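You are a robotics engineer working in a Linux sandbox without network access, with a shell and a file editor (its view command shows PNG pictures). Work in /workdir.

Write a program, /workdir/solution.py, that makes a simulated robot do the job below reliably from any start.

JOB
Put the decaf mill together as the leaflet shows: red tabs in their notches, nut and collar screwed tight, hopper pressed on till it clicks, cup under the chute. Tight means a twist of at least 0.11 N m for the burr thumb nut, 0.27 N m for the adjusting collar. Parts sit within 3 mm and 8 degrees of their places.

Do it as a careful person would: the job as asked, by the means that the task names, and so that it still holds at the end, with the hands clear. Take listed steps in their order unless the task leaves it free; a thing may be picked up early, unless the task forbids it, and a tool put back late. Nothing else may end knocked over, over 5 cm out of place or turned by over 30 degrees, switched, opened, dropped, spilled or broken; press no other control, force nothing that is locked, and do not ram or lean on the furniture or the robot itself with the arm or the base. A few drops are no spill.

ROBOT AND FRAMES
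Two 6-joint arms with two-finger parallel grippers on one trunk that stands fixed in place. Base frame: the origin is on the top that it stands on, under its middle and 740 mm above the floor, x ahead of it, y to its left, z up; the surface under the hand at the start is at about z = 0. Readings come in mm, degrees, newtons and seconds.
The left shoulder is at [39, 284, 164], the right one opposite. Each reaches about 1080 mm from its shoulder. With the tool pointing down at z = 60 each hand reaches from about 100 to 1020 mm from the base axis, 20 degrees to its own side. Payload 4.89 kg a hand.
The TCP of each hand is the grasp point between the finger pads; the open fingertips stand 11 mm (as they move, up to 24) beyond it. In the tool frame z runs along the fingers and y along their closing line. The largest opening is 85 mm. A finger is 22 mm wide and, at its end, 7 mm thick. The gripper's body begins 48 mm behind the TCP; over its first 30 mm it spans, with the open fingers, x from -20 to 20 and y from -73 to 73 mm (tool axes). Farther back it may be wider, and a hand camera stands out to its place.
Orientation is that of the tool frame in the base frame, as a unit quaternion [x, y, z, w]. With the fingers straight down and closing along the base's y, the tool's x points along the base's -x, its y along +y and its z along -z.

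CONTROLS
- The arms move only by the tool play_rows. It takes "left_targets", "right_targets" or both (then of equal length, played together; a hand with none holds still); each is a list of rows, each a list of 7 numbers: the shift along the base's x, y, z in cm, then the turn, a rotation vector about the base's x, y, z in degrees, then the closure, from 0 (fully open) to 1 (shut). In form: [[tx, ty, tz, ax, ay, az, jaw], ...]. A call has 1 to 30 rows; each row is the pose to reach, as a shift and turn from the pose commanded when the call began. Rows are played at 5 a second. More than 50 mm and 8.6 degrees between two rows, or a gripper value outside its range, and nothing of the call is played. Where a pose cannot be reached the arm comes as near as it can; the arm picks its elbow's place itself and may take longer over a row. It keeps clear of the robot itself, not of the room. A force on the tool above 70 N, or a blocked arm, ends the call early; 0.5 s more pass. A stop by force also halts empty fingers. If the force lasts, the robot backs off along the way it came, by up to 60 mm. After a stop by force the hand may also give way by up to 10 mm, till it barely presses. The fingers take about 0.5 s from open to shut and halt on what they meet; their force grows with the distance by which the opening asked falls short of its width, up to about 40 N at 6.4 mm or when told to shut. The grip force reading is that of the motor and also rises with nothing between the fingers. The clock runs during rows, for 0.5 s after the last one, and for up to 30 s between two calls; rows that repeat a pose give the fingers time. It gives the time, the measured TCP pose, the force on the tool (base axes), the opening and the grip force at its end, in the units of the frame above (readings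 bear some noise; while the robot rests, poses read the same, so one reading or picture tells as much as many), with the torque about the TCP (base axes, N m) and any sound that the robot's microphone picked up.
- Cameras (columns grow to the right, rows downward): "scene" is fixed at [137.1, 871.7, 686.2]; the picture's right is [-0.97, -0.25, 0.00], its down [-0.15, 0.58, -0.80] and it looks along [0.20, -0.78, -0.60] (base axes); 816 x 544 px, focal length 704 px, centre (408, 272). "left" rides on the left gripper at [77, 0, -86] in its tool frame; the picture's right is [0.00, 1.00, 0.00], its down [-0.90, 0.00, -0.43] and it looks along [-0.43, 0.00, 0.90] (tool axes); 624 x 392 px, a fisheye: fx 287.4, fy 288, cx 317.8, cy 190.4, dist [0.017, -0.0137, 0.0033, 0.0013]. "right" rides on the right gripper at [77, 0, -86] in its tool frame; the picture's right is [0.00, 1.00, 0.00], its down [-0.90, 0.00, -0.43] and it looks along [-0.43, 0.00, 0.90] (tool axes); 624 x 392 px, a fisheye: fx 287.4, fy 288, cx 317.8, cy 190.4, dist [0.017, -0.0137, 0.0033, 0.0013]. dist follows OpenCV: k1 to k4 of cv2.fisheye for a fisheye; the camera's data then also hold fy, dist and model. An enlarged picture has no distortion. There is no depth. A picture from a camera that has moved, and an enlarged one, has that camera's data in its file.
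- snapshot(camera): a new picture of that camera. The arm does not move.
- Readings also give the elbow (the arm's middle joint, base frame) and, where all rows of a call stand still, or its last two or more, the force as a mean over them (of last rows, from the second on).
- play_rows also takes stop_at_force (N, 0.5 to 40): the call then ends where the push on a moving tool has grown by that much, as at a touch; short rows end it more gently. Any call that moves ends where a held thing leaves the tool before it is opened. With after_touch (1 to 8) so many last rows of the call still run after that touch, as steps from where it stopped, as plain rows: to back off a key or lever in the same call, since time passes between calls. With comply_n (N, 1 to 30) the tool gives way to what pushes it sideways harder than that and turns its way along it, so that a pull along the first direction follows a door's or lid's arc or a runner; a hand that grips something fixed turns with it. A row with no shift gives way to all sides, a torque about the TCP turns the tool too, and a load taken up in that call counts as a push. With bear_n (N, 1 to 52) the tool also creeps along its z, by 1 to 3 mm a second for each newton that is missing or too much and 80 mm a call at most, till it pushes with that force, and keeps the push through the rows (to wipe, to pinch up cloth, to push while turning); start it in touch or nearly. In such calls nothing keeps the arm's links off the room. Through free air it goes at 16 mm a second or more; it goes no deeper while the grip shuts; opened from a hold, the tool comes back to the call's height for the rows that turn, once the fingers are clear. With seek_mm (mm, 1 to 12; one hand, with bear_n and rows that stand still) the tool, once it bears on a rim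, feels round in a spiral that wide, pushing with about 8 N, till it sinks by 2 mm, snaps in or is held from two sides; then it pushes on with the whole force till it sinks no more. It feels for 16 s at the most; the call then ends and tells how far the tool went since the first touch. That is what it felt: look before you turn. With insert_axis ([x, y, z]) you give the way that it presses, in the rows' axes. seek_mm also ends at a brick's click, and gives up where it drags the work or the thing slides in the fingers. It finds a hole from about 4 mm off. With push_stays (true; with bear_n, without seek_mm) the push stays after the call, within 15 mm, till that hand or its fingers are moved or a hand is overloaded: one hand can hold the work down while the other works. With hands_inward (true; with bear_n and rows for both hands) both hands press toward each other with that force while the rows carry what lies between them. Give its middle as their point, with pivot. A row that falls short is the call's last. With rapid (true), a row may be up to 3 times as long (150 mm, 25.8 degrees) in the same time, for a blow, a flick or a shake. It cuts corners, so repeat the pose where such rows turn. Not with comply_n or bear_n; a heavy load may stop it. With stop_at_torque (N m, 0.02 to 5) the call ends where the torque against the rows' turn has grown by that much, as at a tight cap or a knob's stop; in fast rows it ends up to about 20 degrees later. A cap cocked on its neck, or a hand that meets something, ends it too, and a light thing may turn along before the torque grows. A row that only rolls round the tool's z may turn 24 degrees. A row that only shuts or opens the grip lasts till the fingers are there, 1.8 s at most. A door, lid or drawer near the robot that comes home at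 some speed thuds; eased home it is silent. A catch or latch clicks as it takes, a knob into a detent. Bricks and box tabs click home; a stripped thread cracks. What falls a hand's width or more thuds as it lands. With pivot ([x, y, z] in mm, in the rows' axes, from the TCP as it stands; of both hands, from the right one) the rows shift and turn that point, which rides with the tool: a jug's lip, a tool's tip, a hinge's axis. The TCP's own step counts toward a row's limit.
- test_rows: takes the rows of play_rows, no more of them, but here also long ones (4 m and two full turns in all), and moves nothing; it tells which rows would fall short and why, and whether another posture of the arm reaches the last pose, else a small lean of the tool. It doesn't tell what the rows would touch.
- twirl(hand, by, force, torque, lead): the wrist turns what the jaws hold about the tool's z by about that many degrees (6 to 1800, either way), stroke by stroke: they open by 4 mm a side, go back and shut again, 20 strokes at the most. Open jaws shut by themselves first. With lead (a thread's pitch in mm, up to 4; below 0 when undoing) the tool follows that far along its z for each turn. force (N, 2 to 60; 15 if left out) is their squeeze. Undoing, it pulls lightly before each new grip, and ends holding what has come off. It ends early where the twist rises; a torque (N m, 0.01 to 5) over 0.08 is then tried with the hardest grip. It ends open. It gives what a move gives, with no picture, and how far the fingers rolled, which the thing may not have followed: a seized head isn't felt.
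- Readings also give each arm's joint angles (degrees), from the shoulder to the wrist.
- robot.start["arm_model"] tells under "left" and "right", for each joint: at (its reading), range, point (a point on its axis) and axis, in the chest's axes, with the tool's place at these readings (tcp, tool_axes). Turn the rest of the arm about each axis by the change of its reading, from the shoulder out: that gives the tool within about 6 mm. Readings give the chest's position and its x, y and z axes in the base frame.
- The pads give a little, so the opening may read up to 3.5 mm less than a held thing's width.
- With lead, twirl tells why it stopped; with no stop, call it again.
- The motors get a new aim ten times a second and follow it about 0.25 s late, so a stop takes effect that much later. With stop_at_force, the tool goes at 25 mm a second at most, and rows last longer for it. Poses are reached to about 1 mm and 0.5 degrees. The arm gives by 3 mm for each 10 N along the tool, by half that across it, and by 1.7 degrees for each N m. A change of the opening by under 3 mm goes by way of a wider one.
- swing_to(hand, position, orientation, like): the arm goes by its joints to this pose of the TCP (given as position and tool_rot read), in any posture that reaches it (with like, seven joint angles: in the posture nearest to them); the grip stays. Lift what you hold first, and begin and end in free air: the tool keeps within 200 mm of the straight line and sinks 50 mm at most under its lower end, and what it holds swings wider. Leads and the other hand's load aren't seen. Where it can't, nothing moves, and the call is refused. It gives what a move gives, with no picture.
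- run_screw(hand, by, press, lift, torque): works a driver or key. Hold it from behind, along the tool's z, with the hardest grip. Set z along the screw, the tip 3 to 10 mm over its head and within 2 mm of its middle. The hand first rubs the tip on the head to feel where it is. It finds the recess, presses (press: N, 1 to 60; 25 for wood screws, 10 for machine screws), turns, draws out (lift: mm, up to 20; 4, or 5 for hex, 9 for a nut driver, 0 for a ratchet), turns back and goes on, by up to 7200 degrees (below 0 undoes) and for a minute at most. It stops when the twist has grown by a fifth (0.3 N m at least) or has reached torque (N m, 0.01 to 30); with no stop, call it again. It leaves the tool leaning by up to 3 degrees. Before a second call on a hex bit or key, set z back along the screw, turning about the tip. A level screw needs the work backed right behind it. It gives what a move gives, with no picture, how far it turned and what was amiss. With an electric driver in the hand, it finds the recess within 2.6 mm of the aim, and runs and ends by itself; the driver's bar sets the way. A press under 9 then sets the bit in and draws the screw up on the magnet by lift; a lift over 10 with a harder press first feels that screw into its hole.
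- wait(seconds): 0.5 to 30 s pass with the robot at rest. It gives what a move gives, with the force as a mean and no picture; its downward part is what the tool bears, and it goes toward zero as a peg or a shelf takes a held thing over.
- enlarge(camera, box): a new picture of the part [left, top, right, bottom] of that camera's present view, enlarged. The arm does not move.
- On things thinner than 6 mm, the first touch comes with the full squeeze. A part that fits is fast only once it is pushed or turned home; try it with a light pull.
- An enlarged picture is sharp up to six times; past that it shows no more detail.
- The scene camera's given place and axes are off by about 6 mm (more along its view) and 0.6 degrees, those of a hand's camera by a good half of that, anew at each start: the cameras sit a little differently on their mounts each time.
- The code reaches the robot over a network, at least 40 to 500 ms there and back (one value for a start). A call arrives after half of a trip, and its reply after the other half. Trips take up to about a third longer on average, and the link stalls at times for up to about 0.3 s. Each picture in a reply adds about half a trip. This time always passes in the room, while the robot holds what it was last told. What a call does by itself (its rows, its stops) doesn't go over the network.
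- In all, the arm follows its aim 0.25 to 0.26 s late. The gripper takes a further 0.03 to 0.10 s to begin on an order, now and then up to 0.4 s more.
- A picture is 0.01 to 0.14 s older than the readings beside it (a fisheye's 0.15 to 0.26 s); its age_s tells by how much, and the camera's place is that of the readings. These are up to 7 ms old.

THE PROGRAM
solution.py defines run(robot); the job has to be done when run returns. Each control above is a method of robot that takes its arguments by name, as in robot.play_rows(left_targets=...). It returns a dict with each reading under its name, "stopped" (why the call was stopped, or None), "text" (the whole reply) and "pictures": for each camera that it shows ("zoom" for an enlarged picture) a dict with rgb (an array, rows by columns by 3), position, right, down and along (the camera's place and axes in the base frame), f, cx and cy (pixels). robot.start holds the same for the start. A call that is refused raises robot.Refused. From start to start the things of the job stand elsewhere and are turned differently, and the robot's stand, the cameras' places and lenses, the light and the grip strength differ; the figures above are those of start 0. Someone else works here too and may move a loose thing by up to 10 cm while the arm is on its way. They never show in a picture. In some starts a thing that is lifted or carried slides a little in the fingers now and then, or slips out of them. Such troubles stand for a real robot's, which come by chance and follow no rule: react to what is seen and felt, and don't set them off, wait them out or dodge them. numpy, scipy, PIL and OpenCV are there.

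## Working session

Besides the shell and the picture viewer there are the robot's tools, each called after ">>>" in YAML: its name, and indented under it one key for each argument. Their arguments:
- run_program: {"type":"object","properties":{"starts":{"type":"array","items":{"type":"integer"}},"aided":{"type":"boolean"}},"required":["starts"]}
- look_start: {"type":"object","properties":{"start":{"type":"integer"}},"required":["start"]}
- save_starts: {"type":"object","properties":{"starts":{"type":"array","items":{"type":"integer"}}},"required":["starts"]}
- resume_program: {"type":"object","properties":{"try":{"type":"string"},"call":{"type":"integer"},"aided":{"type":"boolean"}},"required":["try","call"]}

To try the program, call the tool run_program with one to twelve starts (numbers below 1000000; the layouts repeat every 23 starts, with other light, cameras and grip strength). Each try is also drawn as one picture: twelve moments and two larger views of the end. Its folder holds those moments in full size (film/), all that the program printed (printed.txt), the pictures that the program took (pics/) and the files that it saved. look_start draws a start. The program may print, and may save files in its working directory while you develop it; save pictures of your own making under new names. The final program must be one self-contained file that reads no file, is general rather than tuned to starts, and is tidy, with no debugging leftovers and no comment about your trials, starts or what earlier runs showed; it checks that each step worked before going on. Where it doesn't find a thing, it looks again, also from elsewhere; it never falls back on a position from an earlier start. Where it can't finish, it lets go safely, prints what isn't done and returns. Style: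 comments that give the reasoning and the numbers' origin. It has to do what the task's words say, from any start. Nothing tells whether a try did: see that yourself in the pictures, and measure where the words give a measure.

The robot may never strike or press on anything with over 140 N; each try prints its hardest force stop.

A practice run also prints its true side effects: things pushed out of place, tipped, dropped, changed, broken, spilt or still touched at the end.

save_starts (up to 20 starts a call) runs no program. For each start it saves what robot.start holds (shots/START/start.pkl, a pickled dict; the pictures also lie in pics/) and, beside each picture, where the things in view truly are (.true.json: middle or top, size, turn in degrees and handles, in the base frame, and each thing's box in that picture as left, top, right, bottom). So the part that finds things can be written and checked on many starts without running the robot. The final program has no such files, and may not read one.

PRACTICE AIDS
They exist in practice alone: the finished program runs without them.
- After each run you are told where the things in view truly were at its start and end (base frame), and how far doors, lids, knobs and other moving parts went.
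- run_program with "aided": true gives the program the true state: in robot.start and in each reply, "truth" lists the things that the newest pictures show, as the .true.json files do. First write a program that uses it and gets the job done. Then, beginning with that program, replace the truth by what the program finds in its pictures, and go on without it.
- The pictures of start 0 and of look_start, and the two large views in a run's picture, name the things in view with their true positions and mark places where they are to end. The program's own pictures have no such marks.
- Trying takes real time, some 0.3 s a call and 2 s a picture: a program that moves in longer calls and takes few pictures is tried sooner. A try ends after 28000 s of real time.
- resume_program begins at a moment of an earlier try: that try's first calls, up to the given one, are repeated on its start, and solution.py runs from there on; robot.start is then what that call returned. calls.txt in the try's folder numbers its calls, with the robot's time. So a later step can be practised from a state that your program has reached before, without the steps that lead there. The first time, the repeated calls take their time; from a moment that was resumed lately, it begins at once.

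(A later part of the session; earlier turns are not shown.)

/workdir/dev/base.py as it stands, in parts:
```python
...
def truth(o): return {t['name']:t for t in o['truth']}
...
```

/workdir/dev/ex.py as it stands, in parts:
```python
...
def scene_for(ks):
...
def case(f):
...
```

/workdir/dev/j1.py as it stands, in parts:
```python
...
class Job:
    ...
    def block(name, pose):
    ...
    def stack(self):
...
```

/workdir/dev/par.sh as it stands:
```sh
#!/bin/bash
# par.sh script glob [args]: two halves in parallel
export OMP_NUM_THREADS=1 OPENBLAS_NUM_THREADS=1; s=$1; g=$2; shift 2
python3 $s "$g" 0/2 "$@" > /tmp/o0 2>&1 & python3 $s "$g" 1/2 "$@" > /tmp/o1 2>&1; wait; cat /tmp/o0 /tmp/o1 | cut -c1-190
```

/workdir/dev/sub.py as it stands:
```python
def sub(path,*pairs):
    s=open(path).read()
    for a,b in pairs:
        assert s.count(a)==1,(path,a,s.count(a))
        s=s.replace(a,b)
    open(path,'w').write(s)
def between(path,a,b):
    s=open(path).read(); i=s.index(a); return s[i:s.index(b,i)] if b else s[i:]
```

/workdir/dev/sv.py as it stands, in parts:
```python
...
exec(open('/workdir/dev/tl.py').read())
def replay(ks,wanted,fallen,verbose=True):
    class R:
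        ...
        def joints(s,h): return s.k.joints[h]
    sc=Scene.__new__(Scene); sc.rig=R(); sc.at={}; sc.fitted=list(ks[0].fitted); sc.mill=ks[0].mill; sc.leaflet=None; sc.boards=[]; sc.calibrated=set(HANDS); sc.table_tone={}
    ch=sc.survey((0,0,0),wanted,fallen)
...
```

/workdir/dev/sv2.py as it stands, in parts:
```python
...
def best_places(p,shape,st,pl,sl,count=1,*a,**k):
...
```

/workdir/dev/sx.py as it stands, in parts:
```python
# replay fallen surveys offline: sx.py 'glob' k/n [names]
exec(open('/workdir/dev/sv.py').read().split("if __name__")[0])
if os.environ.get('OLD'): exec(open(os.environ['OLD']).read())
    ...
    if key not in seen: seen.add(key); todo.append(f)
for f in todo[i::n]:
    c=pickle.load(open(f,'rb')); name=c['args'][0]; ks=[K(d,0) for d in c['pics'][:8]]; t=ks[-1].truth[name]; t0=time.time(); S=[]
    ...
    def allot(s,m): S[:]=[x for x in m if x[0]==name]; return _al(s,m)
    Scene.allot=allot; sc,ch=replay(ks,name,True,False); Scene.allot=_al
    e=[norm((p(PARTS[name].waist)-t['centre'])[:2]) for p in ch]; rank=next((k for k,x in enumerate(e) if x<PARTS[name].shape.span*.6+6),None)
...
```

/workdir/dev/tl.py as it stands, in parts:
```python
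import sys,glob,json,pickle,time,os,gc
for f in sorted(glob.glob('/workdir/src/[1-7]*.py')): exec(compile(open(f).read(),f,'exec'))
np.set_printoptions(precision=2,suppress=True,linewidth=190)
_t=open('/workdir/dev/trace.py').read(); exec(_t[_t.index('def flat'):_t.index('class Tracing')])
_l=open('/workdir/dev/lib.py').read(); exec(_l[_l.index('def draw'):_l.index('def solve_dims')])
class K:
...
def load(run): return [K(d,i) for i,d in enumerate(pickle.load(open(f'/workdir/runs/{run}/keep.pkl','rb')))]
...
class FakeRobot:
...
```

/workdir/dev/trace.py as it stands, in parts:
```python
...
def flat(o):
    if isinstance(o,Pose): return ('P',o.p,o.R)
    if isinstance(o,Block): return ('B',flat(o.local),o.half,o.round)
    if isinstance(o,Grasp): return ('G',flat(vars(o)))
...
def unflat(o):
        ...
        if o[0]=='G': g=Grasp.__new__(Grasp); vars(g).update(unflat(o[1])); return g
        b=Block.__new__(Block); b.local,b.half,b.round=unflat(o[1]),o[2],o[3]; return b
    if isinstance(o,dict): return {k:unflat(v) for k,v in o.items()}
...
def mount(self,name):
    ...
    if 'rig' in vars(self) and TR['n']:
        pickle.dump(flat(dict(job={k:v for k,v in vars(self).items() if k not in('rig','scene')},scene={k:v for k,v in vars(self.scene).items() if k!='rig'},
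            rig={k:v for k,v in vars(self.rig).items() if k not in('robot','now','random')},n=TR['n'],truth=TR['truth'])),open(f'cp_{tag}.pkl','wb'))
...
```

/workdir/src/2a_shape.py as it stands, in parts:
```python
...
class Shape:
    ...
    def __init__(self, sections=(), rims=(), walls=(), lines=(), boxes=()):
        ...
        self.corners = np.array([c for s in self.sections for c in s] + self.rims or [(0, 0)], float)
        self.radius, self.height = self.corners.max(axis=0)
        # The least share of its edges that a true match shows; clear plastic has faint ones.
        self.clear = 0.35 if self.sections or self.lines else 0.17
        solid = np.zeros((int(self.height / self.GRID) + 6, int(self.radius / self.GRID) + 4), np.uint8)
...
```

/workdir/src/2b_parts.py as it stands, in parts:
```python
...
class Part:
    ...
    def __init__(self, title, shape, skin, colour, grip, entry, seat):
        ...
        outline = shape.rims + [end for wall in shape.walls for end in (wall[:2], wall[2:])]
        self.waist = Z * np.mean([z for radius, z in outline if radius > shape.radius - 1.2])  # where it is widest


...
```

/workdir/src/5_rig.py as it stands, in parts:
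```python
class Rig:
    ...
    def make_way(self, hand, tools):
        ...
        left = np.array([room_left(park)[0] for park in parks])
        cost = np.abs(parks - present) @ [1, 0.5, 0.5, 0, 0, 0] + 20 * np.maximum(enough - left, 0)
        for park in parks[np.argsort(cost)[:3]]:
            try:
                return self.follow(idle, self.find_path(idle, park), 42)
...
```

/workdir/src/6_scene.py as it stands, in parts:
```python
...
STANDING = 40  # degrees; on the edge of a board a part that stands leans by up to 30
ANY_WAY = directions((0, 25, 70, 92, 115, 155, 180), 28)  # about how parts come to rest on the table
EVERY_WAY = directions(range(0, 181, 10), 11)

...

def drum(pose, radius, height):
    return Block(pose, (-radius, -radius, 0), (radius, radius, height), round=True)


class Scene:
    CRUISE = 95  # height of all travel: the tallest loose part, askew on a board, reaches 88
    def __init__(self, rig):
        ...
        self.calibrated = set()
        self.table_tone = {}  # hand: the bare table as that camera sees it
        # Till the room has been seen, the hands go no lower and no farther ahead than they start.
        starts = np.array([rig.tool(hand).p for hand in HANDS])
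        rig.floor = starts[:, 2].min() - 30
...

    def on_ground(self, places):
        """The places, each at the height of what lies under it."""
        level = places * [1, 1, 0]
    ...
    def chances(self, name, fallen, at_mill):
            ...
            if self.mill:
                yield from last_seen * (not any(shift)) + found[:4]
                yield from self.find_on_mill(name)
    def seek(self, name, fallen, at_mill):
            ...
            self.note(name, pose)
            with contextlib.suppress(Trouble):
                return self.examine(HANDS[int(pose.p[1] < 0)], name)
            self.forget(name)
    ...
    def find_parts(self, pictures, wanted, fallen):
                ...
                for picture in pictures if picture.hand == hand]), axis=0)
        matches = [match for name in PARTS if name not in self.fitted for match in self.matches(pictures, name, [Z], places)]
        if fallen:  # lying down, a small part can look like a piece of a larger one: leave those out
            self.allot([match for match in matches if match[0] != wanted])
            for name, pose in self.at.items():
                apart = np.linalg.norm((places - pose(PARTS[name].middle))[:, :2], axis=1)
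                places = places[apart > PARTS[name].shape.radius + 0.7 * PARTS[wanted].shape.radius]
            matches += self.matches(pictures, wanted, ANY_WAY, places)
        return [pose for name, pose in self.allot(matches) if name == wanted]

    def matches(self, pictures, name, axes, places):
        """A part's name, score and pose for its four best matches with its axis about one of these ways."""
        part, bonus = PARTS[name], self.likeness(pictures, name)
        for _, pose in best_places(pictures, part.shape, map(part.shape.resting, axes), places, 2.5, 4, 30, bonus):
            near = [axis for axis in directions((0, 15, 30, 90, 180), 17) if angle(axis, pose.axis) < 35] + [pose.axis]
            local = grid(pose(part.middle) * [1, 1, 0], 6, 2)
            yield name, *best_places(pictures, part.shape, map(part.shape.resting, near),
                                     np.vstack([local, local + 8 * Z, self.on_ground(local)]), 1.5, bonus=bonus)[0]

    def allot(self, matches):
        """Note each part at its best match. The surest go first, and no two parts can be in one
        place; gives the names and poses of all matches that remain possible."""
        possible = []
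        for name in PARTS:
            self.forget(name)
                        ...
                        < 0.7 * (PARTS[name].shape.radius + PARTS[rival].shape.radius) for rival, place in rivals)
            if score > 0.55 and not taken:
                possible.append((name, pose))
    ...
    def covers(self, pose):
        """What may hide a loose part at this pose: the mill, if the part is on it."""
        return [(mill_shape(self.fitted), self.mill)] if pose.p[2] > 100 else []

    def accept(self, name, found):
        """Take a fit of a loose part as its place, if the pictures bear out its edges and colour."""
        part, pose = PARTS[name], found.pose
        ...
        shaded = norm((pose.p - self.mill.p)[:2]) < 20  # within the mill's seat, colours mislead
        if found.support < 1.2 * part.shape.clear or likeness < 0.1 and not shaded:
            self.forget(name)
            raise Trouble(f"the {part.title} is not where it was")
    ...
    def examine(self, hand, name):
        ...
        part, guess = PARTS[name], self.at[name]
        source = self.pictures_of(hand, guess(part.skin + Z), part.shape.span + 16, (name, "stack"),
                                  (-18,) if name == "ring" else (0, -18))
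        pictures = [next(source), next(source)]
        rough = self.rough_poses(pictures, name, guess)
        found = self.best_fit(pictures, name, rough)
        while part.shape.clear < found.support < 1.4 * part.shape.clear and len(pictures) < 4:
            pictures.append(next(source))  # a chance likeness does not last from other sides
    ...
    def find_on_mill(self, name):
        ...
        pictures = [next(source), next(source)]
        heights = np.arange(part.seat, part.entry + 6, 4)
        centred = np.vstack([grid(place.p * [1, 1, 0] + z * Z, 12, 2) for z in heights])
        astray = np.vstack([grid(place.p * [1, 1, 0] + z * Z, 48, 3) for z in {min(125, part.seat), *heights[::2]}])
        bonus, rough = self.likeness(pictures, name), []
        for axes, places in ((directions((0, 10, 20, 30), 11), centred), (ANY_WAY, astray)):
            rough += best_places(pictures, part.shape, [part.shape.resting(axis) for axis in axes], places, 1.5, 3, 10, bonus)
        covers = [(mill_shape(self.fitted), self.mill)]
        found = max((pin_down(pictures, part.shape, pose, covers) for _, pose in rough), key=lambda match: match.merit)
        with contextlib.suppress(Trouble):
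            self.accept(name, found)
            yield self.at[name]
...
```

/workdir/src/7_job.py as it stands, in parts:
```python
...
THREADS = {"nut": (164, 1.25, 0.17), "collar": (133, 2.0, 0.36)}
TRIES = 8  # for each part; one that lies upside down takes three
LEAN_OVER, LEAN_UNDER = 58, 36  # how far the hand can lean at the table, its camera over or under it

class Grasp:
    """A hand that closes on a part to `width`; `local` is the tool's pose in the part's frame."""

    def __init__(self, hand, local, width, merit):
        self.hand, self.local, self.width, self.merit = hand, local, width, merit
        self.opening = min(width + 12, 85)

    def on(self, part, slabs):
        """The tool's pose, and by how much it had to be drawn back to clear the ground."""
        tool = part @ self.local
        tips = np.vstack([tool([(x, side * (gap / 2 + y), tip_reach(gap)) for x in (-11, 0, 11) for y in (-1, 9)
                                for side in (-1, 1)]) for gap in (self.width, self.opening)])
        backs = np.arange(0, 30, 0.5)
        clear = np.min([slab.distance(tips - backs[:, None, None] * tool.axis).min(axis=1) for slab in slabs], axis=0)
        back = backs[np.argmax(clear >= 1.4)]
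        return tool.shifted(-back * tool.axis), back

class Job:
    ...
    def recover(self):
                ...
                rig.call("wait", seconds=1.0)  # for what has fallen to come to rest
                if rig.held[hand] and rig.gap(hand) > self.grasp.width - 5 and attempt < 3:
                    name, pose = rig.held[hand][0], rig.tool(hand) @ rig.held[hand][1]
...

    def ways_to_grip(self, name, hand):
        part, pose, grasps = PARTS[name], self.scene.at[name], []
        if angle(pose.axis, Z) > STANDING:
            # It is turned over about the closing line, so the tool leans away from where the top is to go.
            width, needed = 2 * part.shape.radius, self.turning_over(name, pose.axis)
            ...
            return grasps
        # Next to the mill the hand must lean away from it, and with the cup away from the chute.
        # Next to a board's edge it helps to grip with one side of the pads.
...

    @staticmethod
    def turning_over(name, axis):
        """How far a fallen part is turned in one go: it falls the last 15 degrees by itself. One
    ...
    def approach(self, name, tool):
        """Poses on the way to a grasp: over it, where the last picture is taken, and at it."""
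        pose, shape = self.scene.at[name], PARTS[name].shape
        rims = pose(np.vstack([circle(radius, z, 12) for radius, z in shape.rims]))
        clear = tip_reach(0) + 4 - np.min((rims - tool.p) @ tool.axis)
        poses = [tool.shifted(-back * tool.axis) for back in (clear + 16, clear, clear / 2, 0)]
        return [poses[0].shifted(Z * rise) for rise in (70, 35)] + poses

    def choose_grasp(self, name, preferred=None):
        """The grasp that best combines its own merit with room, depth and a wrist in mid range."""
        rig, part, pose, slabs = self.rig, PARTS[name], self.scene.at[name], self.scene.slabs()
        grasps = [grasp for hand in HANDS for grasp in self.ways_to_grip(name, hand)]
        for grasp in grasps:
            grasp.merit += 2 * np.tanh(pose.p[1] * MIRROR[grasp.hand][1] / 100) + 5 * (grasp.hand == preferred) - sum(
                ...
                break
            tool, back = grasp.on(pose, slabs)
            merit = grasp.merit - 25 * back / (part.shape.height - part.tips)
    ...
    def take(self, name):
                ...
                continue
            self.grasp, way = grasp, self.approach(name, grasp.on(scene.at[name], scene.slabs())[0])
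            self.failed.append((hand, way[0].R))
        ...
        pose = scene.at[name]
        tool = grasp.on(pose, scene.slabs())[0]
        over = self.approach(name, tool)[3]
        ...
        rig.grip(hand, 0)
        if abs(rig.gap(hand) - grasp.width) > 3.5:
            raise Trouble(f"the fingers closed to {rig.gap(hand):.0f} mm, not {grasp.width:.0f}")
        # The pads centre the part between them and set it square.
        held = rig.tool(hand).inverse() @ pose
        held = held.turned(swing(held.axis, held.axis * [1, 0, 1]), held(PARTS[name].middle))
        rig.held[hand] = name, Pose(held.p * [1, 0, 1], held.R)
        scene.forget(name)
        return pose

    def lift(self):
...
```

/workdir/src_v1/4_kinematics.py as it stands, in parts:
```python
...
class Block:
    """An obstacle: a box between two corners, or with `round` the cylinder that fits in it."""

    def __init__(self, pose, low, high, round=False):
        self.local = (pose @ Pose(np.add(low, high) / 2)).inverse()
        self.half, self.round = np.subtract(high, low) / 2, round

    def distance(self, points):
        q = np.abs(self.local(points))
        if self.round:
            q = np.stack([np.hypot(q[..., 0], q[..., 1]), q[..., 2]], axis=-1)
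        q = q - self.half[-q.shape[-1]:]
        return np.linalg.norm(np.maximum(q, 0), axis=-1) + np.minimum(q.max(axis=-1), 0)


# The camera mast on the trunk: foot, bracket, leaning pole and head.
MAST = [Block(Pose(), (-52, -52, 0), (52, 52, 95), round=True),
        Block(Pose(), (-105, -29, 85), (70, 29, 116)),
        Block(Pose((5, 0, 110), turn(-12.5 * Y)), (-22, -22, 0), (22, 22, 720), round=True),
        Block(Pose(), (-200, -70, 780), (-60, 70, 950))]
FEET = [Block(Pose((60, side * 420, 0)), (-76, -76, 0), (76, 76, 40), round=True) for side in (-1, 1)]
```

View /workdir/view/a.jpg

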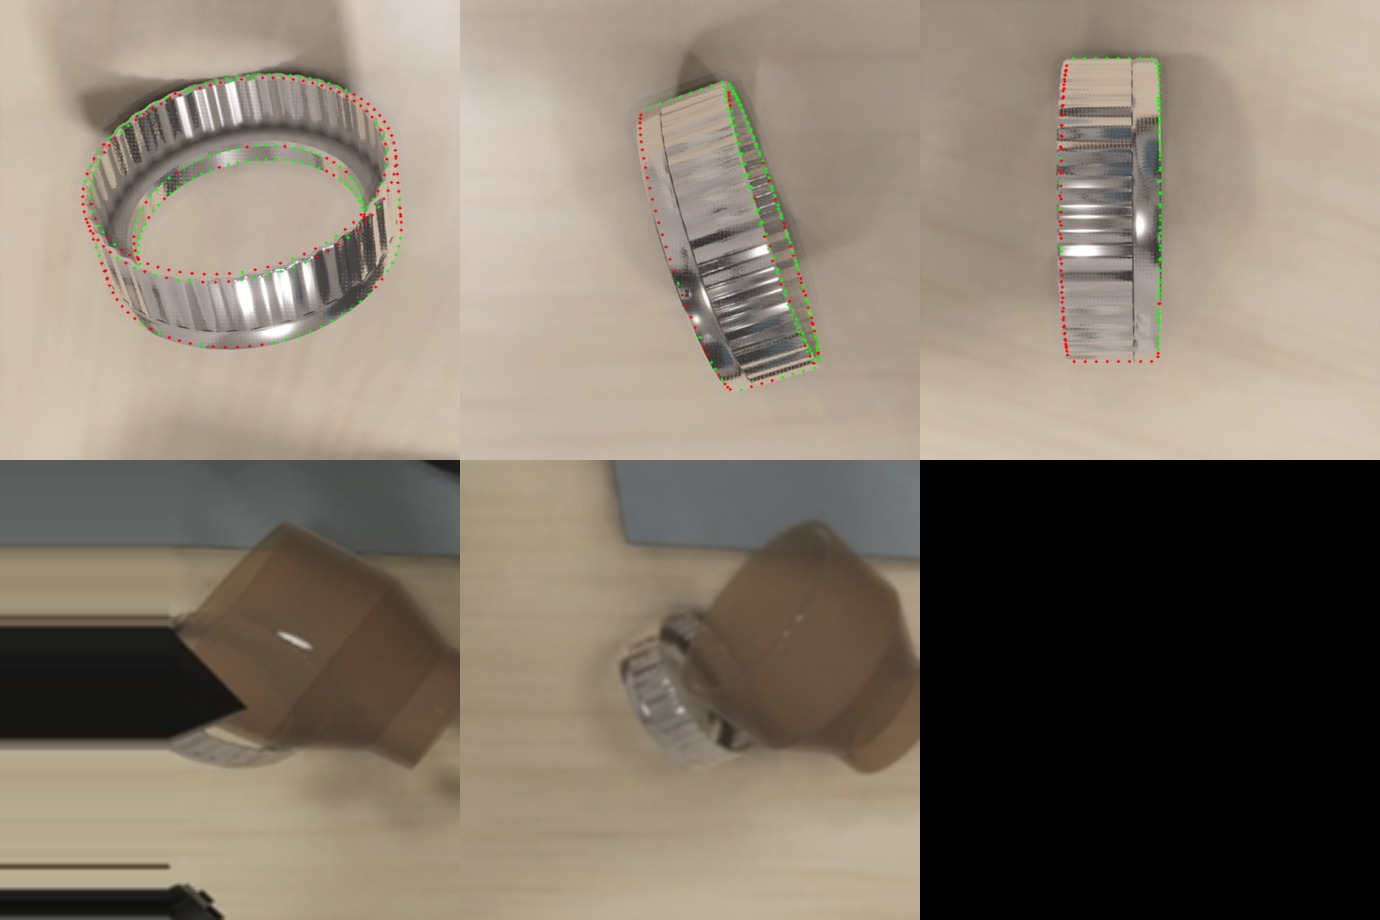

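```bash
cd /workdir; cp -r src /tmp/src_before_ctx; cat > /tmp/e1.py <<'E'
exec(open('/workdir/dev/sub.py').read())
S='/workdir/src/'
sub(S+'2a_shape.py',
("""        self.radius, self.height = self.corners.max(axis=0)
""","""        self.radius, self.height = self.corners.max(axis=0)
        self.hull = np.vstack([circle(radius, z, 24) for radius, z in self.corners])
"""))
sub(S+'4_kinematics.py',
('''    """An obstacle: a box between two corners, or with `round` the cylinder that fits in it."""

    def __init__(self, pose, low, high, round=False):
        self.local = (pose @ Pose(np.add(low, high) / 2)).inverse()
        self.half, self.round = np.subtract(high, low) / 2, round

    def distance(self, points):
        q = np.abs(self.local(points))
        if self.round:
            q = np.stack([np.hypot(q[..., 0], q[..., 1]), q[..., 2]], axis=-1)
        q = q - self.half[-q.shape[-1]:]
        return np.linalg.norm(np.maximum(q, 0), axis=-1) + np.minimum(q.max(axis=-1), 0)
''','''    """An obstacle: a box between two corners or, with a `bore`, the tube that fits in it."""

    def __init__(self, pose, low, high, bore=None):
        self.local = (pose @ Pose(np.add(low, high) / 2)).inverse()
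        self.half, self.bore = np.subtract(high, low) / 2, bore

    def distance(self, points):
        """How far points are outside of it; below zero within."""
        local = self.local(points)
        q = np.abs(local) - self.half
        if self.bore is not None:
            radius = np.hypot(local[..., 0], local[..., 1])
            q = np.stack([radius - self.half[0], self.bore - radius, q[..., 2]], axis=-1)
        return np.linalg.norm(np.maximum(q, 0), axis=-1) + np.minimum(q.max(axis=-1), 0)


def drum(pose, radius, top, foot=0, bore=-np.inf):
    return Block(pose, (-radius, -radius, foot), (radius, radius, top), bore)
'''),
("Block(Pose(), (-52, -52, 0), (52, 52, 95), round=True)","drum(Pose(), 52, 95)"),
("Block(Pose((5, 0, 110), turn(-12.5 * Y)), (-22, -22, 0), (22, 22, 720), round=True)","drum(Pose((5, 0, 110), turn(-12.5 * Y)), 22, 720)"),
("Block(Pose((60, side * 420, 0)), (-76, -76, 0), (76, 76, 40), round=True)","drum(Pose((60, side * 420, 0)), 76, 40)"))
sub(S+'5_rig.py',
("""        cost = np.abs(parks - present) @ [1, 0.5, 0.5, 0, 0, 0] + 20 * np.maximum(enough - left, 0)
""","""        cost = np.abs(parks - present) @ [1, 0.5, 0.5, 0, 0, 0] + 20 * np.maximum(enough - left, 0)
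        cost += 300 * (parks[:, 0] < -80)  # there the shoulder swings out beyond what has been looked at
"""))
sub(S+'6_scene.py',
('''def drum(pose, radius, height):
    return Block(pose, (-radius, -radius, 0), (radius, radius, height), round=True)


''','''def any_way(part):
    """About how a part can come to rest on the table, in steps that move its ends by 12 mm at most."""
    return directions((0, 25, 70, 92, 115, 155, 180), min(700 / part.shape.span, 28))


def sharpened(pictures, part, pose, levels, bonus):
    """Score and pose of the best match within 6 mm and 30 degrees of a coarse one, on one of these levels."""
    near = [axis for axis in EVERY_WAY if angle(axis, pose.axis) < 31]
    places = np.vstack([grid(pose(part.middle) * [1, 1, 0] + level * Z, 6, 2) for level in levels])
    return best_places(pictures, part.shape, map(part.shape.resting, near), places, 1.5, bonus=bonus)[0]


'''),
("ANY_WAY = directions((0, 25, 70, 92, 115, 155, 180), 28)  # about how parts come to rest on the table\n",""),
("""        self.table_tone = {}  # hand: the bare table as that camera sees it
""","""        self.table_tone = {}  # hand: the bare table as that camera sees it
        self.first_look = []  # pictures of the table before anything was touched
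"""),
('''    def on_ground(self, places):
''','''    def solids(self):
        """The slabs, the mill's body, and each section of what stands on that."""
        bounds = [(*np.min(section, axis=0), *np.max(section, axis=0)) for section in mill_shape(self.fitted).sections]
        return self.slabs() + [Block(self.mill, *BODY)] + [drum(self.mill, radius, top, foot, bore)
                                                           for bore, foot, radius, top in bounds]

    def on_ground(self, places):
'''),
(between(S+'6_scene.py','        matches = [match for name in PARTS if name not in self.fitted','    def allot'),
'''        self.first_look = self.first_look or pictures
        matches = [match for name in PARTS if name not in self.fitted for match in self.matches(pictures, name, places)]
        if fallen:  # lying down, a small part can look like a piece of a larger one: leave those out
            self.allot([match for match in matches if match[0] != wanted])
            for name, pose in self.at.items():
                apart = np.linalg.norm((places - pose(PARTS[name].middle))[:, :2], axis=1)
                places = places[apart > PARTS[name].shape.radius + 0.7 * PARTS[wanted].shape.radius]
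            matches += self.matches(pictures, wanted, places, fallen=True)
        for picture in pictures + self.first_look:
            picture.fields = {}  # they are large
        return [pose for name, pose in self.allot(matches) if name == wanted]

    def matches(self, pictures, name, places, fallen=False):
        """A part's name, score and pose for its four best matches: upright or, if fallen, any way up.

        Among so many attitudes some always fit a corner of the mill or of a board, so edges that
        were there from the first do not count for a part that has fallen since."""
        part, likeness = PARTS[name], self.likeness(pictures, name)
        before = self.first_look if fallen and self.handled else []

        def bonus(R, spots):
            return likeness(R, spots) - np.maximum(scan(before, part.shape, R, spots, 2), 0)

        stances = map(part.shape.resting, any_way(part) if fallen else [Z])
        for _, pose in best_places(pictures, part.shape, stances, places, 2.5, 4, 30, bonus):
            level = self.on_ground(pose(part.middle)[None])[0, 2]
            yield name, *sharpened(pictures, part, pose, {0, BOARD_BOX[1][2], level}, bonus)

'''))
E
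python3 /tmp/e1.py; grep -n "fallen" src/*.py
```

```text
src/6_scene.py:109:    def survey(self, shift, wanted, fallen):
src/6_scene.py:118:        return self.find_parts(pictures, wanted, fallen)
src/6_scene.py:120:    def chances(self, name, fallen, at_mill):
src/6_scene.py:123:        One that has `fallen` may lie any way up; one lost `at_mill` is first sought on the mill."""
src/6_scene.py:128:            found = self.survey(shift, name, fallen or any(shift))
src/6_scene.py:133:    def seek(self, name, fallen, at_mill):
src/6_scene.py:135:        for pose in self.chances(name, fallen, at_mill):
src/6_scene.py:187:    def find_parts(self, pictures, wanted, fallen):
src/6_scene.py:200:        if fallen:  # lying down, a small part can look like a piece of a larger one: leave those out
src/6_scene.py:205:            matches += self.matches(pictures, wanted, places, fallen=True)
src/6_scene.py:210:    def matches(self, pictures, name, places, fallen=False):
src/6_scene.py:211:        """A part's name, score and pose for its four best matches: upright or, if fallen, any way up.
src/6_scene.py:214:        were there from the first do not count for a part that has fallen since."""
src/6_scene.py:216:        before = self.first_look if fallen and self.handled else []
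src/6_scene.py:221:        stances = map(part.shape.resting, any_way(part) if fallen else [Z])
src/7_job.py:113:                rig.call("wait", seconds=1.0)  # for what has fallen to come to rest
src/7_job.py:155:        """How far a fallen part is turned in one go: it falls the last 15 degrees by itself. One
```

```bash
cd /workdir; cat > /tmp/e2.py <<'E'
exec(open('/workdir/dev/sub.py').read())
S='/workdir/src/'
sub(S+'6_scene.py',
("        return self.find_parts(pictures, wanted, fallen)\n",
"""        self.first_look = self.first_look or pictures
        return self.find_parts(pictures, wanted, fallen or any(shift), self.first_look if fallen else [])
"""),
("self.survey(shift, name, fallen or any(shift))","self.survey(shift, name, fallen)"),
("""    def find_parts(self, pictures, wanted, fallen):
""",'''    def find_parts(self, pictures, wanted, lying, before):
        """Note where the loose parts stand; the wanted one may also be `lying`.

        Among so many attitudes some always fit a corner of the mill or of a board, so edges that
        are also in pictures from `before` its fall do not count."""
'''),
(between(S+'6_scene.py','        self.first_look = self.first_look or pictures\n        matches = [match','    def allot'),
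'''        matches = [match for name in PARTS if name not in self.fitted for match in self.matches(pictures, name, [Z], places)]
        if lying:  # a small part can then look like a piece of a larger one: leave those out
            self.allot([match for match in matches if match[0] != wanted])
            for name, pose in self.at.items():
                apart = np.linalg.norm((places - pose(PARTS[name].middle))[:, :2], axis=1)
                places = places[apart > PARTS[name].shape.radius + 0.7 * PARTS[wanted].shape.radius]
            matches += self.matches(pictures, wanted, any_way(PARTS[wanted]), places, before)
        for picture in self.first_look:
            picture.fields = {}  # they are large
        return [pose for name, pose in self.allot(matches) if name == wanted]

    def matches(self, pictures, name, axes, places, before=()):
        """A part's name, score and pose for its four best matches with its axis about one of these ways."""
        part, likeness = PARTS[name], self.likeness(pictures, name)

        def bonus(R, spots):
            return likeness(R, spots) - np.maximum(scan(before, part.shape, R, spots, 2), 0)

        for _, pose in best_places(pictures, part.shape, map(part.shape.resting, axes), places, 2.5, 4, 30, bonus):
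            level = self.on_ground(pose(part.middle)[None])[0, 2]
            yield name, *sharpened(pictures, part, pose, {0, BOARD_BOX[1][2], level}, bonus)

'''))
s=open('/workdir/dev/sv.py').read()
s=s.replace("def replay(ks,wanted,fallen,verbose=True):","def replay(ks,wanted,fallen,verbose=True,first=()):").replace("sc.table_tone={}","sc.table_tone={}; sc.first_look=list(first)")
open('/workdir/dev/sv.py','w').write(s)
s=open('/workdir/dev/sx.py').read()
s=s.replace("sc,ch=replay(ks,name,True,False)","sc,ch=replay(ks,name,True,False,first_of(f))").replace("i,n=map","""def first_of(f):
    ks=[K(d,0) for d in pickle.load(open(glob.glob(f[:f.rindex('_')]+'_0.pkl')[0],'rb'))['pics'][:8]]
    class R:
        i=0
        def open_wide(s,*a): pass
        def travel(s,*a): pass
        def enlarge(s,h,b): s.k=ks[s.i]; s.i+=1; return s.k.pic
        def joints(s,h): return s.k.joints[h]
    sc=Scene.__new__(Scene); sc.rig=R(); return sc.overview((0,0,0))
i,n=map""",1).replace("for f in todo[i::n]:","if os.environ.get('ONLY'): todo=[f for f in todo if any(f.endswith(o+'.pkl') for o in os.environ['ONLY'].split())]\nfor f in todo[i::n]:")
open('/workdir/dev/sx.py','w').write(s)
E
python3 /tmp/e2.py; ls dev/ex/survey_030*_0.pkl | wc -l; time ONLY="82_489 72_328 78_596 83_282 82_87 71_229 80_100 82_221 82_298 72_698" dev/par.sh dev/sx.py 'survey_030*'
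```

```text
11
030_start71_229 hopper [495.0, -32.0, 37.0] 69 rank 2 of 3 tilt 70 err [-1.  2. -0.] good 0.60 bad 0.67 127s
030_start72_698 ring [385.0, -411.0, 25.0] 102 rank 0 of 2 tilt 50 err [-3.  5.  4.] good 0.80 bad 0.72 77s
030_start80_100 hopper [463.0, -114.0, 36.0] 70 rank 0 of 2 tilt 90 err [-5. -6. 12.] good 0.64 bad 0.63 131s
030_start82_298 hopper [498.0, -301.0, 37.0] 69 rank 3 of 5 tilt 70 err [ 2. -1. -0.] good 0.62 bad 0.68 135s
030_start82_87 cup [102.0, -89.0, 27.0] 90 rank 0 of 3 tilt 50 err [ 2. 11. 11.] good 0.75 bad 0.76 92s
{2: 1, 0: 3, 3: 1}
030_start72_328 cone [206.0, -195.0, 13.0] 102 rank 1 of 4 tilt 90 err [4. 5. 2.] good 0.83 bad 0.84 77s
030_start78_596 cone [309.0, -398.0, 12.0] 120 rank 1 of 5 tilt 120 err [1. 0. 0.] good 0.85 bad 0.89 74s
030_start82_221 hopper [498.0, -301.0, 37.0] 69 rank 0 of 2 tilt 160 err [-2. -5. 10.] good 0.62 bad 0.58 129s
030_start82_489 collar [429.0, -272.0, 17.0] 180 rank 0 of 1 tilt 10 err [ 1. -2. -3.] good 0.78 bad 0.75 88s
030_start83_282 cone [300.0, 101.0, 12.0] 120 rank 0 of 5 tilt 130 err [ 0. -1.  0.] good 0.79 bad 0.77 82s
{1: 2, 0: 3}
real	9m23.723s
user	15m38.925s
sys	0m5.729s
```

```bash
cd /workdir; cat > /tmp/v2.py <<'E'
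exec(open('/workdir/dev/ex.py').read().split("if __name__")[0])
i,n=map(int,sys.argv[2].split('/')); todo=[]; seen=set()
for f in sorted(glob.glob('/workdir/dev/ex/examine_030*.pkl')):
    c=pickle.load(open(f,'rb')); name=c['args'][-1]; t=c['pics'][-1]['truth'].get(name)
    if name!='hopper' or not t or t['tilt']<35: continue
    g=unflat(c['pics'][0]['at'][name]); e=norm((g(PARTS[name].middle)-t['centre'])[:2]); key=(f.split('_')[-2],tuple(t['centre']),round(e/15))
    if e<60 and key not in seen: seen.add(key); todo.append(f)
for f in todo[i::n]:
    c,ks=case(f); name='hopper'; part=PARTS[name]; sc=scene_for(ks); pics=[k.pic for k in ks[:2]]; T=ks[-1].truth[name]
    lk=sc.likeness(pics,name); out=[]
    fs=[pin_down(pics,part.shape,p,[]) for p in sc.rough_poses(pics,name,sc.at[name])]
    b=max(fs,key=lambda m:m.merit); fl=pin_down(pics,part.shape,b.pose.turned(turn(180*b.pose.R[:,0]),b.pose(part.waist)),[]); fl2=pin_down(pics,part.shape,fl.pose,[])
    print(os.path.basename(f)[12:-4],T['tilt'],'guess',round(norm(sc.at[name](part.middle)-T['centre'])),' | '.join('e%.0f t%.0f s%.2f m%.0f l%.2f'%(norm(m.pose(part.middle)-T['centre']),angle(m.pose.axis,Z),m.support,m.merit,lk(m.pose.R,m.pose.p[None])[0]) for m in (b,fl,fl2)),flush=True)
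E
time dev/par.sh /tmp/v2.py x
```

```text
start69_114 69 guess 1 e1 t69 s0.40 m271 l0.40 | e33 t105 s0.14 m-66 l0.28 | e37 t111 s0.34 m176 l0.20
start74_114 58 guess 9 e0 t58 s0.37 m238 l0.33 | e37 t122 s0.28 m114 l0.19 | e38 t122 s0.31 m154 l0.18
start78_289 167 guess 8 e1 t167 s0.45 m338 l0.30 | e34 t21 s0.13 m-86 l0.13 | e37 t20 s0.14 m-66 l0.13
start78_375 167 guess 3 e1 t167 s0.50 m401 l0.34 | e32 t9 s0.12 m-95 l0.20 | e33 t7 s0.13 m-93 l0.23
start78_448 70 guess 28 e1 t70 s0.30 m139 l0.40 | e34 t114 s0.09 m-145 l0.26 | e38 t110 s0.24 m57 l0.22
start78_535 69 guess 19 e1 t69 s0.40 m276 l0.36 | e35 t114 s0.10 m-127 l0.17 | e37 t111 s0.28 m118 l0.14
start80_162 69 guess 54 e37 t111 s0.35 m198 l0.29 | e2 t71 s0.30 m111 l0.32 | e0 t69 s0.53 m351 l0.32
start82_243 69 guess 26 e1 t69 s0.35 m202 l0.36 | e33 t116 s0.13 m-86 l0.17 | e37 t111 s0.29 m119 l0.12
start83_117 59 guess 0 e0 t59 s0.34 m196 l0.42 | e38 t122 s0.26 m76 l0.19 | e38 t121 s0.31 m131 l0.19
start87_146 69 guess 24 e0 t69 s0.37 m238 l0.44 | e36 t115 s0.12 m-95 l0.18 | e38 t111 s0.27 m97 l0.11
start71_251 69 guess 1 e0 t69 s0.32 m161 l0.34 | e35 t114 s0.17 m-22 l0.15 | e38 t111 s0.34 m143 l0.16
start74_120 58 guess 0 e1 t58 s0.37 m240 l0.36 | e37 t124 s0.22 m33 l0.18 | e38 t122 s0.36 m185 l0.18
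start78_331 167 guess 1 e1 t167 s0.46 m352 l0.31 | e35 t15 s0.13 m-82 l0.18 | e38 t13 s0.28 m107 l0.19
start78_415 167 guess 1 e1 t167 s0.48 m384 l0.28 | e35 t9 s0.14 m-74 l0.14 | e38 t12 s0.15 m-55 l0.13
start78_502 180 guess 1 e1 t180 s0.45 m355 l0.38 | e35 t5 s0.13 m-81 l0.28 | e38 t0 s0.28 m115 l0.26
start80_129 70 guess 34 e1 t70 s0.39 m258 l0.42 | e36 t113 s0.12 m-99 l0.20 | e38 t110 s0.31 m145 l0.18
start80_195 69 guess 3 e0 t69 s0.44 m336 l0.44 | e36 t115 s0.17 m-21 l0.18 | e38 t111 s0.42 m221 l0.15
start83_111 59 guess 13 e0 t59 s0.34 m197 l0.39 | e36 t126 s0.13 m-86 l0.21 | e38 t121 s0.27 m94 l0.18
start87_114 173 guess 3 e0 t173 s0.45 m332 l0.38 | e33 t14 s0.12 m-96 l0.30 | e35 t12 s0.14 m-69 l0.29
start87_170 69 guess 2 e1 t69 s0.43 m326 l0.34 | e36 t116 s0.16 m-40 l0.21 | e38 t111 s0.40 m203 l0.17
real	1m30.763s
user	2m51.158s
sys	0m1.300s
```

```bash
cd /workdir; cat > /tmp/e3.py <<'E'
exec(open('/workdir/dev/sub.py').read())
S='/workdir/src/'
sub(S+'2b_parts.py',
("""        self.waist = Z * np.mean([z for radius, z in outline if radius > shape.radius - 1.2])  # where it is widest
""","""        widest = [z for radius, z in outline if radius > shape.radius - 1.2]
        self.waist = Z * (min(widest) + max(widest)) / 2  # the middle of its widest band
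"""))
sub(S+'6_scene.py',
("last_seen * (not any(shift)) + found[:4]","last_seen * (not any(shift)) + found[:5]"),
("if score > 0.55 and not taken:","if score > 0.5 and not taken:"),
("""        if found.support < 1.2 * part.shape.clear or likeness < 0.1 and not shaded:
""","""        sunk = min(block.distance(pose(part.shape.hull)).min() for block in self.slabs() + [Block(self.mill, *BODY)]) < -5
        if found.support < 1.2 * part.shape.clear or sunk or likeness < 0.08 and not shaded:
"""),
('''"""Take a fit of a loose part as its place, if the pictures bear out its edges and colour."""''',
'''"""Take a fit of a loose part as its place, if it can be there and the pictures bear out its
        edges and colour."""'''),
("""        source = self.pictures_of(hand, guess(part.skin + Z), part.shape.span + 16, (name, "stack"),
                                  (-18,) if name == "ring" else (0, -18))
""","""        # If it lies the other way round than it seems to, it reaches out on the other side of its waist.
        field = part.shape.span + 16 + norm(part.waist - part.middle) * (angle(guess.axis, Z) > STANDING)
        source = self.pictures_of(hand, guess(part.skin + Z), field, (name, "stack"), (-18,) if name == "ring" else (0, -18))
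"""),
("while part.shape.clear < found.support < 1.4 * part.shape.clear and len(pictures) < 4:","while 0.9 < found.support / part.shape.clear < 1.4 and len(pictures) < 4:"),
(between(S+'6_scene.py','        heights = np.arange(part.seat, part.entry + 6, 4)','        with contextlib.suppress(Trouble):\n            self.accept(name, found)'),
'''        heights = np.arange(part.seat, part.entry + 6, 4)
        centred = np.vstack([grid(place.p * [1, 1, 0] + z * Z, 12, 2) for z in heights])
        astray = np.vstack([grid(place.p * [1, 1, 0] + z * Z, 48, 3) for z in np.arange(min(125, part.seat), part.entry, 6)])
        bonus, rough = self.likeness(pictures, name), []
        for axes, places in ((directions((0, 10, 20, 30), 11), centred), (directions(range(0, 181, 20), 20), astray)):
            for _, pose in best_places(pictures, part.shape, map(part.shape.resting, axes), places, 2, 3, 10, bonus):
                level = pose.p[2] - part.shape.resting(pose.axis).p[2]
                rough += [pose, sharpened(pictures, part, pose, level + np.arange(-4, 5, 2), bonus)[1]]
        found = self.best_fit(pictures, name, rough)
'''),
('''        return [(mill_shape(self.fitted), self.mill)] if pose.p[2] > 100 else []
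''','''        on_mill = pose.p[2] > 100 or norm((pose.p - self.place_of("cup").p)[:2]) < 45
        return [(mill_shape(self.fitted), self.mill)] if on_mill else []
'''))
sub(S+'7_job.py',
("TRIES = 8  # for each part; one that lies upside down takes three","TRIES = 14  # for each part; one that lies upside down takes three"),
(between(S+'7_job.py','class Grasp:','    def on(self'),
'''class Grasp:
    """A hand that closes on a part to `width`; `local` is the tool's pose in the part's frame.

    Gripped askew, a part may turn between the pads till it is only `least` wide."""

    def __init__(self, hand, local, width, merit, least=np.inf):
        self.hand, self.local, self.width, self.merit = hand, local, width, merit
        self.opening, self.least = min(width + 12, 85), min(width, least)

    def cramped(self, shape):
        """Whether the part would meet the links or the palm before the pads meet it."""
        points, boxes = self.local.inverse()(shape.hull)[:, None], finger_boxes(self.width)
        return np.all((points > boxes[:, 0] + 3) & (points < boxes[:, 1] - 3), axis=-1).any()

'''),
("    def on(self, part, slabs):\n        \"\"\"The tool's pose, and by how much it had to be drawn back to clear the ground.\"\"\"","    def on(self, part, ground):\n        \"\"\"The tool's pose, and by how much it had to be drawn back to clear the blocks of the ground.\"\"\""),
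("[slab.distance(tips - backs[:, None, None] * tool.axis).min(axis=1) for slab in slabs]","[block.distance(tips - backs[:, None, None] * tool.axis).min(axis=1) for block in ground]"),
("        back = backs[np.argmax(clear >= 1.4)]\n","        back = min(backs[clear >= 1.4], default=backs[-1])\n"),
("rig.gap(hand) > self.grasp.width - 5","rig.gap(hand) > self.grasp.least - 5"),
(between(S+'7_job.py','    def ways_to_grip','        # Next to the mill the hand must lean'),
'''    def ways_to_grip(self, name, hand):
        """Grasps for a part that stands."""
        part, grasps = PARTS[name], []
'''),
('''    @staticmethod
    def turning_over''','''    def ways_to_pick_up(self, name, hand):
        """Grasps for a part that has fallen over.

        It is turned back about the closing line, so the tool leans away from where the top is to
        go. Where there is no room for that, any other grasp can at least take it to a free spot."""
        part, pose, grasps = PARTS[name], self.scene.at[name], []
        needed, hull = self.turning_over(name, pose.axis), pose(part.shape.hull)
        for skew, lean, side in itertools.product(range(0, 360, 15), (0, 15, 27, 36, 46, 56), (0, 180)):
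            R = turn((heading(pose.axis) + skew) * Z) @ turn(lean * Y) @ upright(side)
            across = (hull - pose(part.waist)) @ R[:, 1]
            width = np.ptp(across)
            local = (0, (across.min() + across.max()) / 2, min(part.shape.radius / 3, 8) - tip_reach(width))
            tool = pose.inverse() @ Pose(pose(part.waist) + R @ local, R)
            if skew == 0 or pose.axis[2] < -0.97:
                turned = min(lean + (LEAN_OVER if side else LEAN_UNDER), needed)
                grasps.append(Grasp(hand, tool, 2 * part.shape.radius, (turned - needed) / 2 - abs(lean - needed / 2) / 10))
            elif width < 81:
                merit = -needed / 2 - lean / 10 - 10 * abs(np.sin(np.radians(2 * skew)))
                grasps.append(Grasp(hand, tool, width, merit, least=min(part.shape.height, 2 * part.shape.radius)))
        return [grasp for grasp in grasps if not grasp.cramped(part.shape)]

    @staticmethod
    def turning_over'''),
("""        pose, shape = self.scene.at[name], PARTS[name].shape
        rims = pose(np.vstack([circle(radius, z, 12) for radius, z in shape.rims]))
        clear = tip_reach(0) + 4 - np.min((rims - tool.p) @ tool.axis)
""","""        clear = tip_reach(0) + 4 - np.min((self.scene.at[name](PARTS[name].shape.hull) - tool.p) @ tool.axis)
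"""),
('''    def choose_grasp(self''','''    def ground(self, name):
        """What the fingertips must stay off. In its place, a part leaves them less room than the
        blocks would ask for, but enough."""
        pose = self.scene.at[name]
        return self.scene.slabs() if pose.p[2] < 100 or self.begun(name, pose) else self.scene.solids()

    def choose_grasp(self'''),
("""        rig, part, pose, slabs = self.rig, PARTS[name], self.scene.at[name], self.scene.slabs()
        grasps = [grasp for hand in HANDS for grasp in self.ways_to_grip(name, hand)]
""","""        rig, part, pose, ground = self.rig, PARTS[name], self.scene.at[name], self.ground(name)
        ways = self.ways_to_pick_up if angle(pose.axis, Z) > STANDING else self.ways_to_grip
        grasps = [grasp for hand in HANDS for grasp in ways(name, hand)]
"""),
("grasp.on(pose, slabs)","grasp.on(pose, ground)"),
("grasp.on(scene.at[name], scene.slabs())","grasp.on(scene.at[name], self.ground(name))"),
("grasp.on(pose, scene.slabs())","grasp.on(pose, self.ground(name))"),
("if abs(rig.gap(hand) - grasp.width) > 3.5:","if not grasp.least - 3.5 < rig.gap(hand) < grasp.width + 3.5:"),
("""        # The pads centre the part between them and set it square.
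        held = rig.tool(hand).inverse() @ pose
        held = held.turned(swing(held.axis, held.axis * [1, 0, 1]), held(PARTS[name].middle))
        rig.held[hand] = name, Pose(held.p * [1, 0, 1], held.R)
""","""        held = rig.tool(hand).inverse() @ pose
        if grasp.least == grasp.width:  # the pads centre the part between them and set it square
            held = held.turned(swing(held.axis, held.axis * [1, 0, 1]), held(PARTS[name].middle))
            held = Pose(held.p * [1, 0, 1], held.R)
        rig.held[hand] = name, held
"""))
s=open('/workdir/dev/trace.py').read()
s=s.replace("o.half,o.round)","o.half,o.bore)").replace("b.half,b.round=","b.half,b.bore=").replace("for k,v in vars(self.scene).items() if k!='rig'}","for k,v in {**vars(self.scene),'first_look':[]}.items() if k!='rig'}")
open('/workdir/dev/trace.py','w').write(s)
E
python3 /tmp/e3.py; grep -n "round=" src/*; cat > /tmp/g1.py <<'E'
exec(open('/workdir/dev/tl.py').read())
job=Job(FakeRobot()); sc=job.scene
for name,tilts in dict(hopper=(69,90,180),cup=(90,180),cone=(102,120,180),ring=(102,180),collar=(90,180),nut=(89,180),lid=(180,150),sweeper=(180,148),seal=(90,)).items():
    for t in tilts:
        sc.at[name]=PARTS[name].shape.resting(turn(t*Y)@Z).shifted([350,100,0]); g=job.ways_to_pick_up(name,'left')
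        good=sorted({round(angle((sc.at[name]@x.local).axis,-Z)) for x in g if x.merit>-job.turning_over(name,sc.at[name].axis)/2+1e-6})
        print(name,t,len(g),'turning leans',good,'widths',sorted({round(x.width) for x in g}),'least==width among move-only',sum(x.least==x.width and abs(x.local.R[2,1])>.3 for x in g))
E
python3 /tmp/g1.py
```

```text
hopper 69 24 turning leans [0, 15, 27, 36, 46, 56] widths [80] least==width among move-only 0
hopper 90 22 turning leans [0, 15, 27, 36, 46, 56] widths [80] least==width among move-only 0
hopper 180 96 turning leans [46, 56] widths [80] least==width among move-only 0
cup 90 288 turning leans [0, 15, 27, 36, 46, 56] widths [54, 55, 66, 67, 74, 75, 77] least==width among move-only 0
cup 180 240 turning leans [0, 15, 36, 46, 56] widths [54] least==width among move-only 0
cone 102 288 turning leans [0, 15, 27, 36, 46, 56] widths [23, 25, 28, 30] least==width among move-only 0
cone 120 288 turning leans [0, 15, 27, 36, 46, 56] widths [27, 28, 29, 30] least==width among move-only 0
cone 180 288 turning leans [0, 15, 27, 36, 46, 56] widths [30] least==width among move-only 0
ring 102 288 turning leans [0, 15, 27, 36, 46, 56] widths [44, 48, 54, 55, 56, 57, 58] least==width among move-only 0
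ring 180 288 turning leans [0, 15, 27, 36, 46, 56] widths [55] least==width among move-only 0
collar 90 288 turning leans [0, 15, 27, 36, 46, 56] widths [18, 32, 45, 55, 60, 61, 62] least==width among move-only 0
collar 180 288 turning leans [0, 15, 27, 36, 46, 56] widths [60] least==width among move-only 0
nut 89 288 turning leans [0, 15, 27, 36, 46, 56] widths [15, 17, 19, 20, 21, 22] least==width among move-only 0
nut 180 288 turning leans [0, 15, 27, 36, 46, 56] widths [19] least==width among move-only 0
lid 180 288 turning leans [0, 15, 27, 36, 46, 56] widths [82] least==width among move-only 0
lid 150 228 turning leans [0, 15, 27, 36, 46, 56] widths [72, 73, 75, 77, 80, 82] least==width among move-only 0
sweeper 180 288 turning leans [0, 15, 27, 36, 46, 56] widths [43] least==width among move-only 0
sweeper 148 288 turning leans [0, 15, 27, 36, 46, 56] widths [38, 39, 41, 42, 43] least==width among move-only 0
seal 90 288 turning leans [0, 15, 27, 36, 46, 56] widths [9, 23, 34, 44, 51, 55] least==width among move-only 0
```

```bash
cd /workdir; for r in 78 87; do echo == $r; awk '/DROP hopper/{f=1} /RESULT hopper/{print; f=0} f' runs/030_start$r/log.txt | grep -E "lies|= (left|right) local|Trouble|= held|RESULT|> set_down" | uniq -f3 | cut -c1-170 | awk '!s[$3$4$5$6$7$8$9]++' | head -30; done
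```

```text
== 78
 295  635.9 ##### lies hopper ([288.0, -130.0, 52.0], 167) seen tilt 167
 295  635.9     = right local [-3.5  0.5 48.6] lean 130 merit 0.9 [0.6s]
 311  668.9   !! Trouble the fingers closed to 84 mm, not 80
 337  734.1 ##### lies hopper ([288.0, -131.0, 52.0], 167) seen tilt 167
 337  734.1     = right local [ 2.9 -0.6 47.9] lean 140 merit -0.2 [0.5s]
 381  830.8 ##### lies hopper ([287.0, -128.0, 52.0], 167) seen tilt 167
 381  830.8     = right local [ 2.   0.2 47.4] lean 154 merit -0.2 [0.6s]
 395  861.0   . play_ r 21 {'stop_at_force': 5} p [ 289.4 -130.9   44.3] F [ 0.   0.1 -0.1] gap 85.3 STOP stopped in row 21 (right hand): the force on the tool changed by
 395  861.0   !! Trouble the fingers met something on the way down
 421  925.0 ##### lies hopper ([287.0, -129.0, 52.0], 167) seen tilt 167
 421  925.0     = left local [ 2.9 -0.6 47.9] lean 140 merit -2.4 [1.0s]
 438  965.2   . play_ l 20 {'stop_at_force': 5} p [ 291.1 -128.7   41.8] F [ 0.  -0.2 -0.2] gap 85.1 STOP stopped in row 20 (left hand): the force on the tool changed by 
 440  967.8   = held [ 30.7  -0.  -31.4] axis [-62.3   0.   78.2] | hopper foot [ 292.2 -131.2   87. ] tilt 172.5 err [ 2.8 -0.2 -0.5] truetilt 167 age 0 [4.3s]
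 442  970.6 > set_down
 445  983.9   . play_ l 13 {'stop_at_force': 3} p [ 364.5 -166.    59.7] F [0.4 0.4 0.7] gap 82.9 STOP stopped in row 10 (left hand): the force on the tool changed by as 
 448  988.2 ##### lies hopper ([365.0, -203.0, 44.0], 70) seen tilt 90
 448  988.2     = right local [ 0.  -4.1 53.6] lean 63 merit -9.8 [0.2s]
 458 1012.5     = right local [-1.5  3.9 53.5] lean 64 merit -1.2 [0.1s]
 469 1033.8   = held [46.2 -0.  27.8] axis [-89.7  -0.  -44.2] | hopper foot [ 342.6 -137.3   68.4] tilt 109.9 err [-11.4  33.8  12.2] truetilt 70 age 0 [5.2s]
 477 1055.9 ##### lies hopper ([370.0, -184.0, 44.0], 180) seen tilt 0
 477 1055.9     = left local [ 0.   0.  62.7] lean 0 merit -2.6 [0.6s]
 484 1071.0     !! Trouble the small hopper is not where it was
 508 1133.8 ##### lies hopper ([331.0, -227.0, 44.0], 180) seen tilt 180
 508 1133.8     = right local [-1.8 -2.8 48.3] lean 134 merit -2.5 [1.1s]
 527 1169.0   = held [ 36.4   0.  -31. ] axis [-71.7   0.   69.7] | hopper foot [ 331.5 -227.6   79.6] tilt 180.0 err [ 0.5  0.5 -0.2] truetilt 180 age 0 [4.1s]
 532 1186.3   . play_ r 13 {'stop_at_force': 3} p [ 499.1 -360.2   46.7] F [ 1.  -1.1  1.3] gap 80.0 STOP stopped in row 11 (right hand): the force on the tool changed by
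 535 1190.3 ##### lies hopper ([514.0, -333.0, 37.0], 69) seen tilt 90
 535 1190.3     = right local [ 1.6  2.8 54.8] lean 44 merit -4.3 [0.1s]
 543 1203.3 ##### RESULT hopper False tries 8 time 646 ([514.0, -333.0, 37.0], 69)
== 87
 120  245.9 ##### lies hopper ([470.0, -86.0, 41.0], 173) seen tilt 173
 120  245.9     = right local [ 3.4  0.4 48.4] lean 132 merit -0.2 [1.1s]
 138  281.3   = held [ 38.1   0.  -29.4] axis [-74.2  -0.   67.1] | hopper foot [468.1 -86.   76.6] tilt 178.0 err [-1.4 -1.1 -0.3] truetilt 173 age 0 [5.0s]
 140  284.2 > set_down
 143  297.8   . play_ r 13 {'stop_at_force': 3} p [ 534.5 -325.3   48. ] F [-0.3  0.   1.3] gap 78.8 STOP stopped in row 9 (right hand): the force on the tool changed by 
 146  301.6 ##### lies hopper ([538.0, -291.0, 37.0], 69) seen tilt 90
 146  301.6     = right local [ 1.8  3.3 54.2] lean 54 merit -0.3 [0.1s]
 152  309.2     !! Trouble the small hopper is not where it was
 176  369.5     = right local [ 1.6  2.7 54.9] lean 42 merit 0.1 [0.1s]
 194  403.5   = held [34.5  0.  42.8] axis [-66.8   0.  -74.5] | hopper foot [ 554.7 -262.    24.5] tilt 69.3 err [ 0.3 -0.6  0.2] truetilt 69 age 0 [3.4s]
 199  418.5   . play_ r 12 {'stop_at_force': 3} p [ 540.5 -316.2   61.2] F [ 0.5  1.2 -0.1] gap 79.8 STOP stopped in row 9 (right hand): the force on the tool changed by 
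 202  422.1 ##### lies hopper ([540.0, -304.0, 36.0], 0) seen tilt 0
 202  422.1 ##### RESULT hopper True tries 4 time 249 ([540.0, -304.0, 36.0], 0)
```

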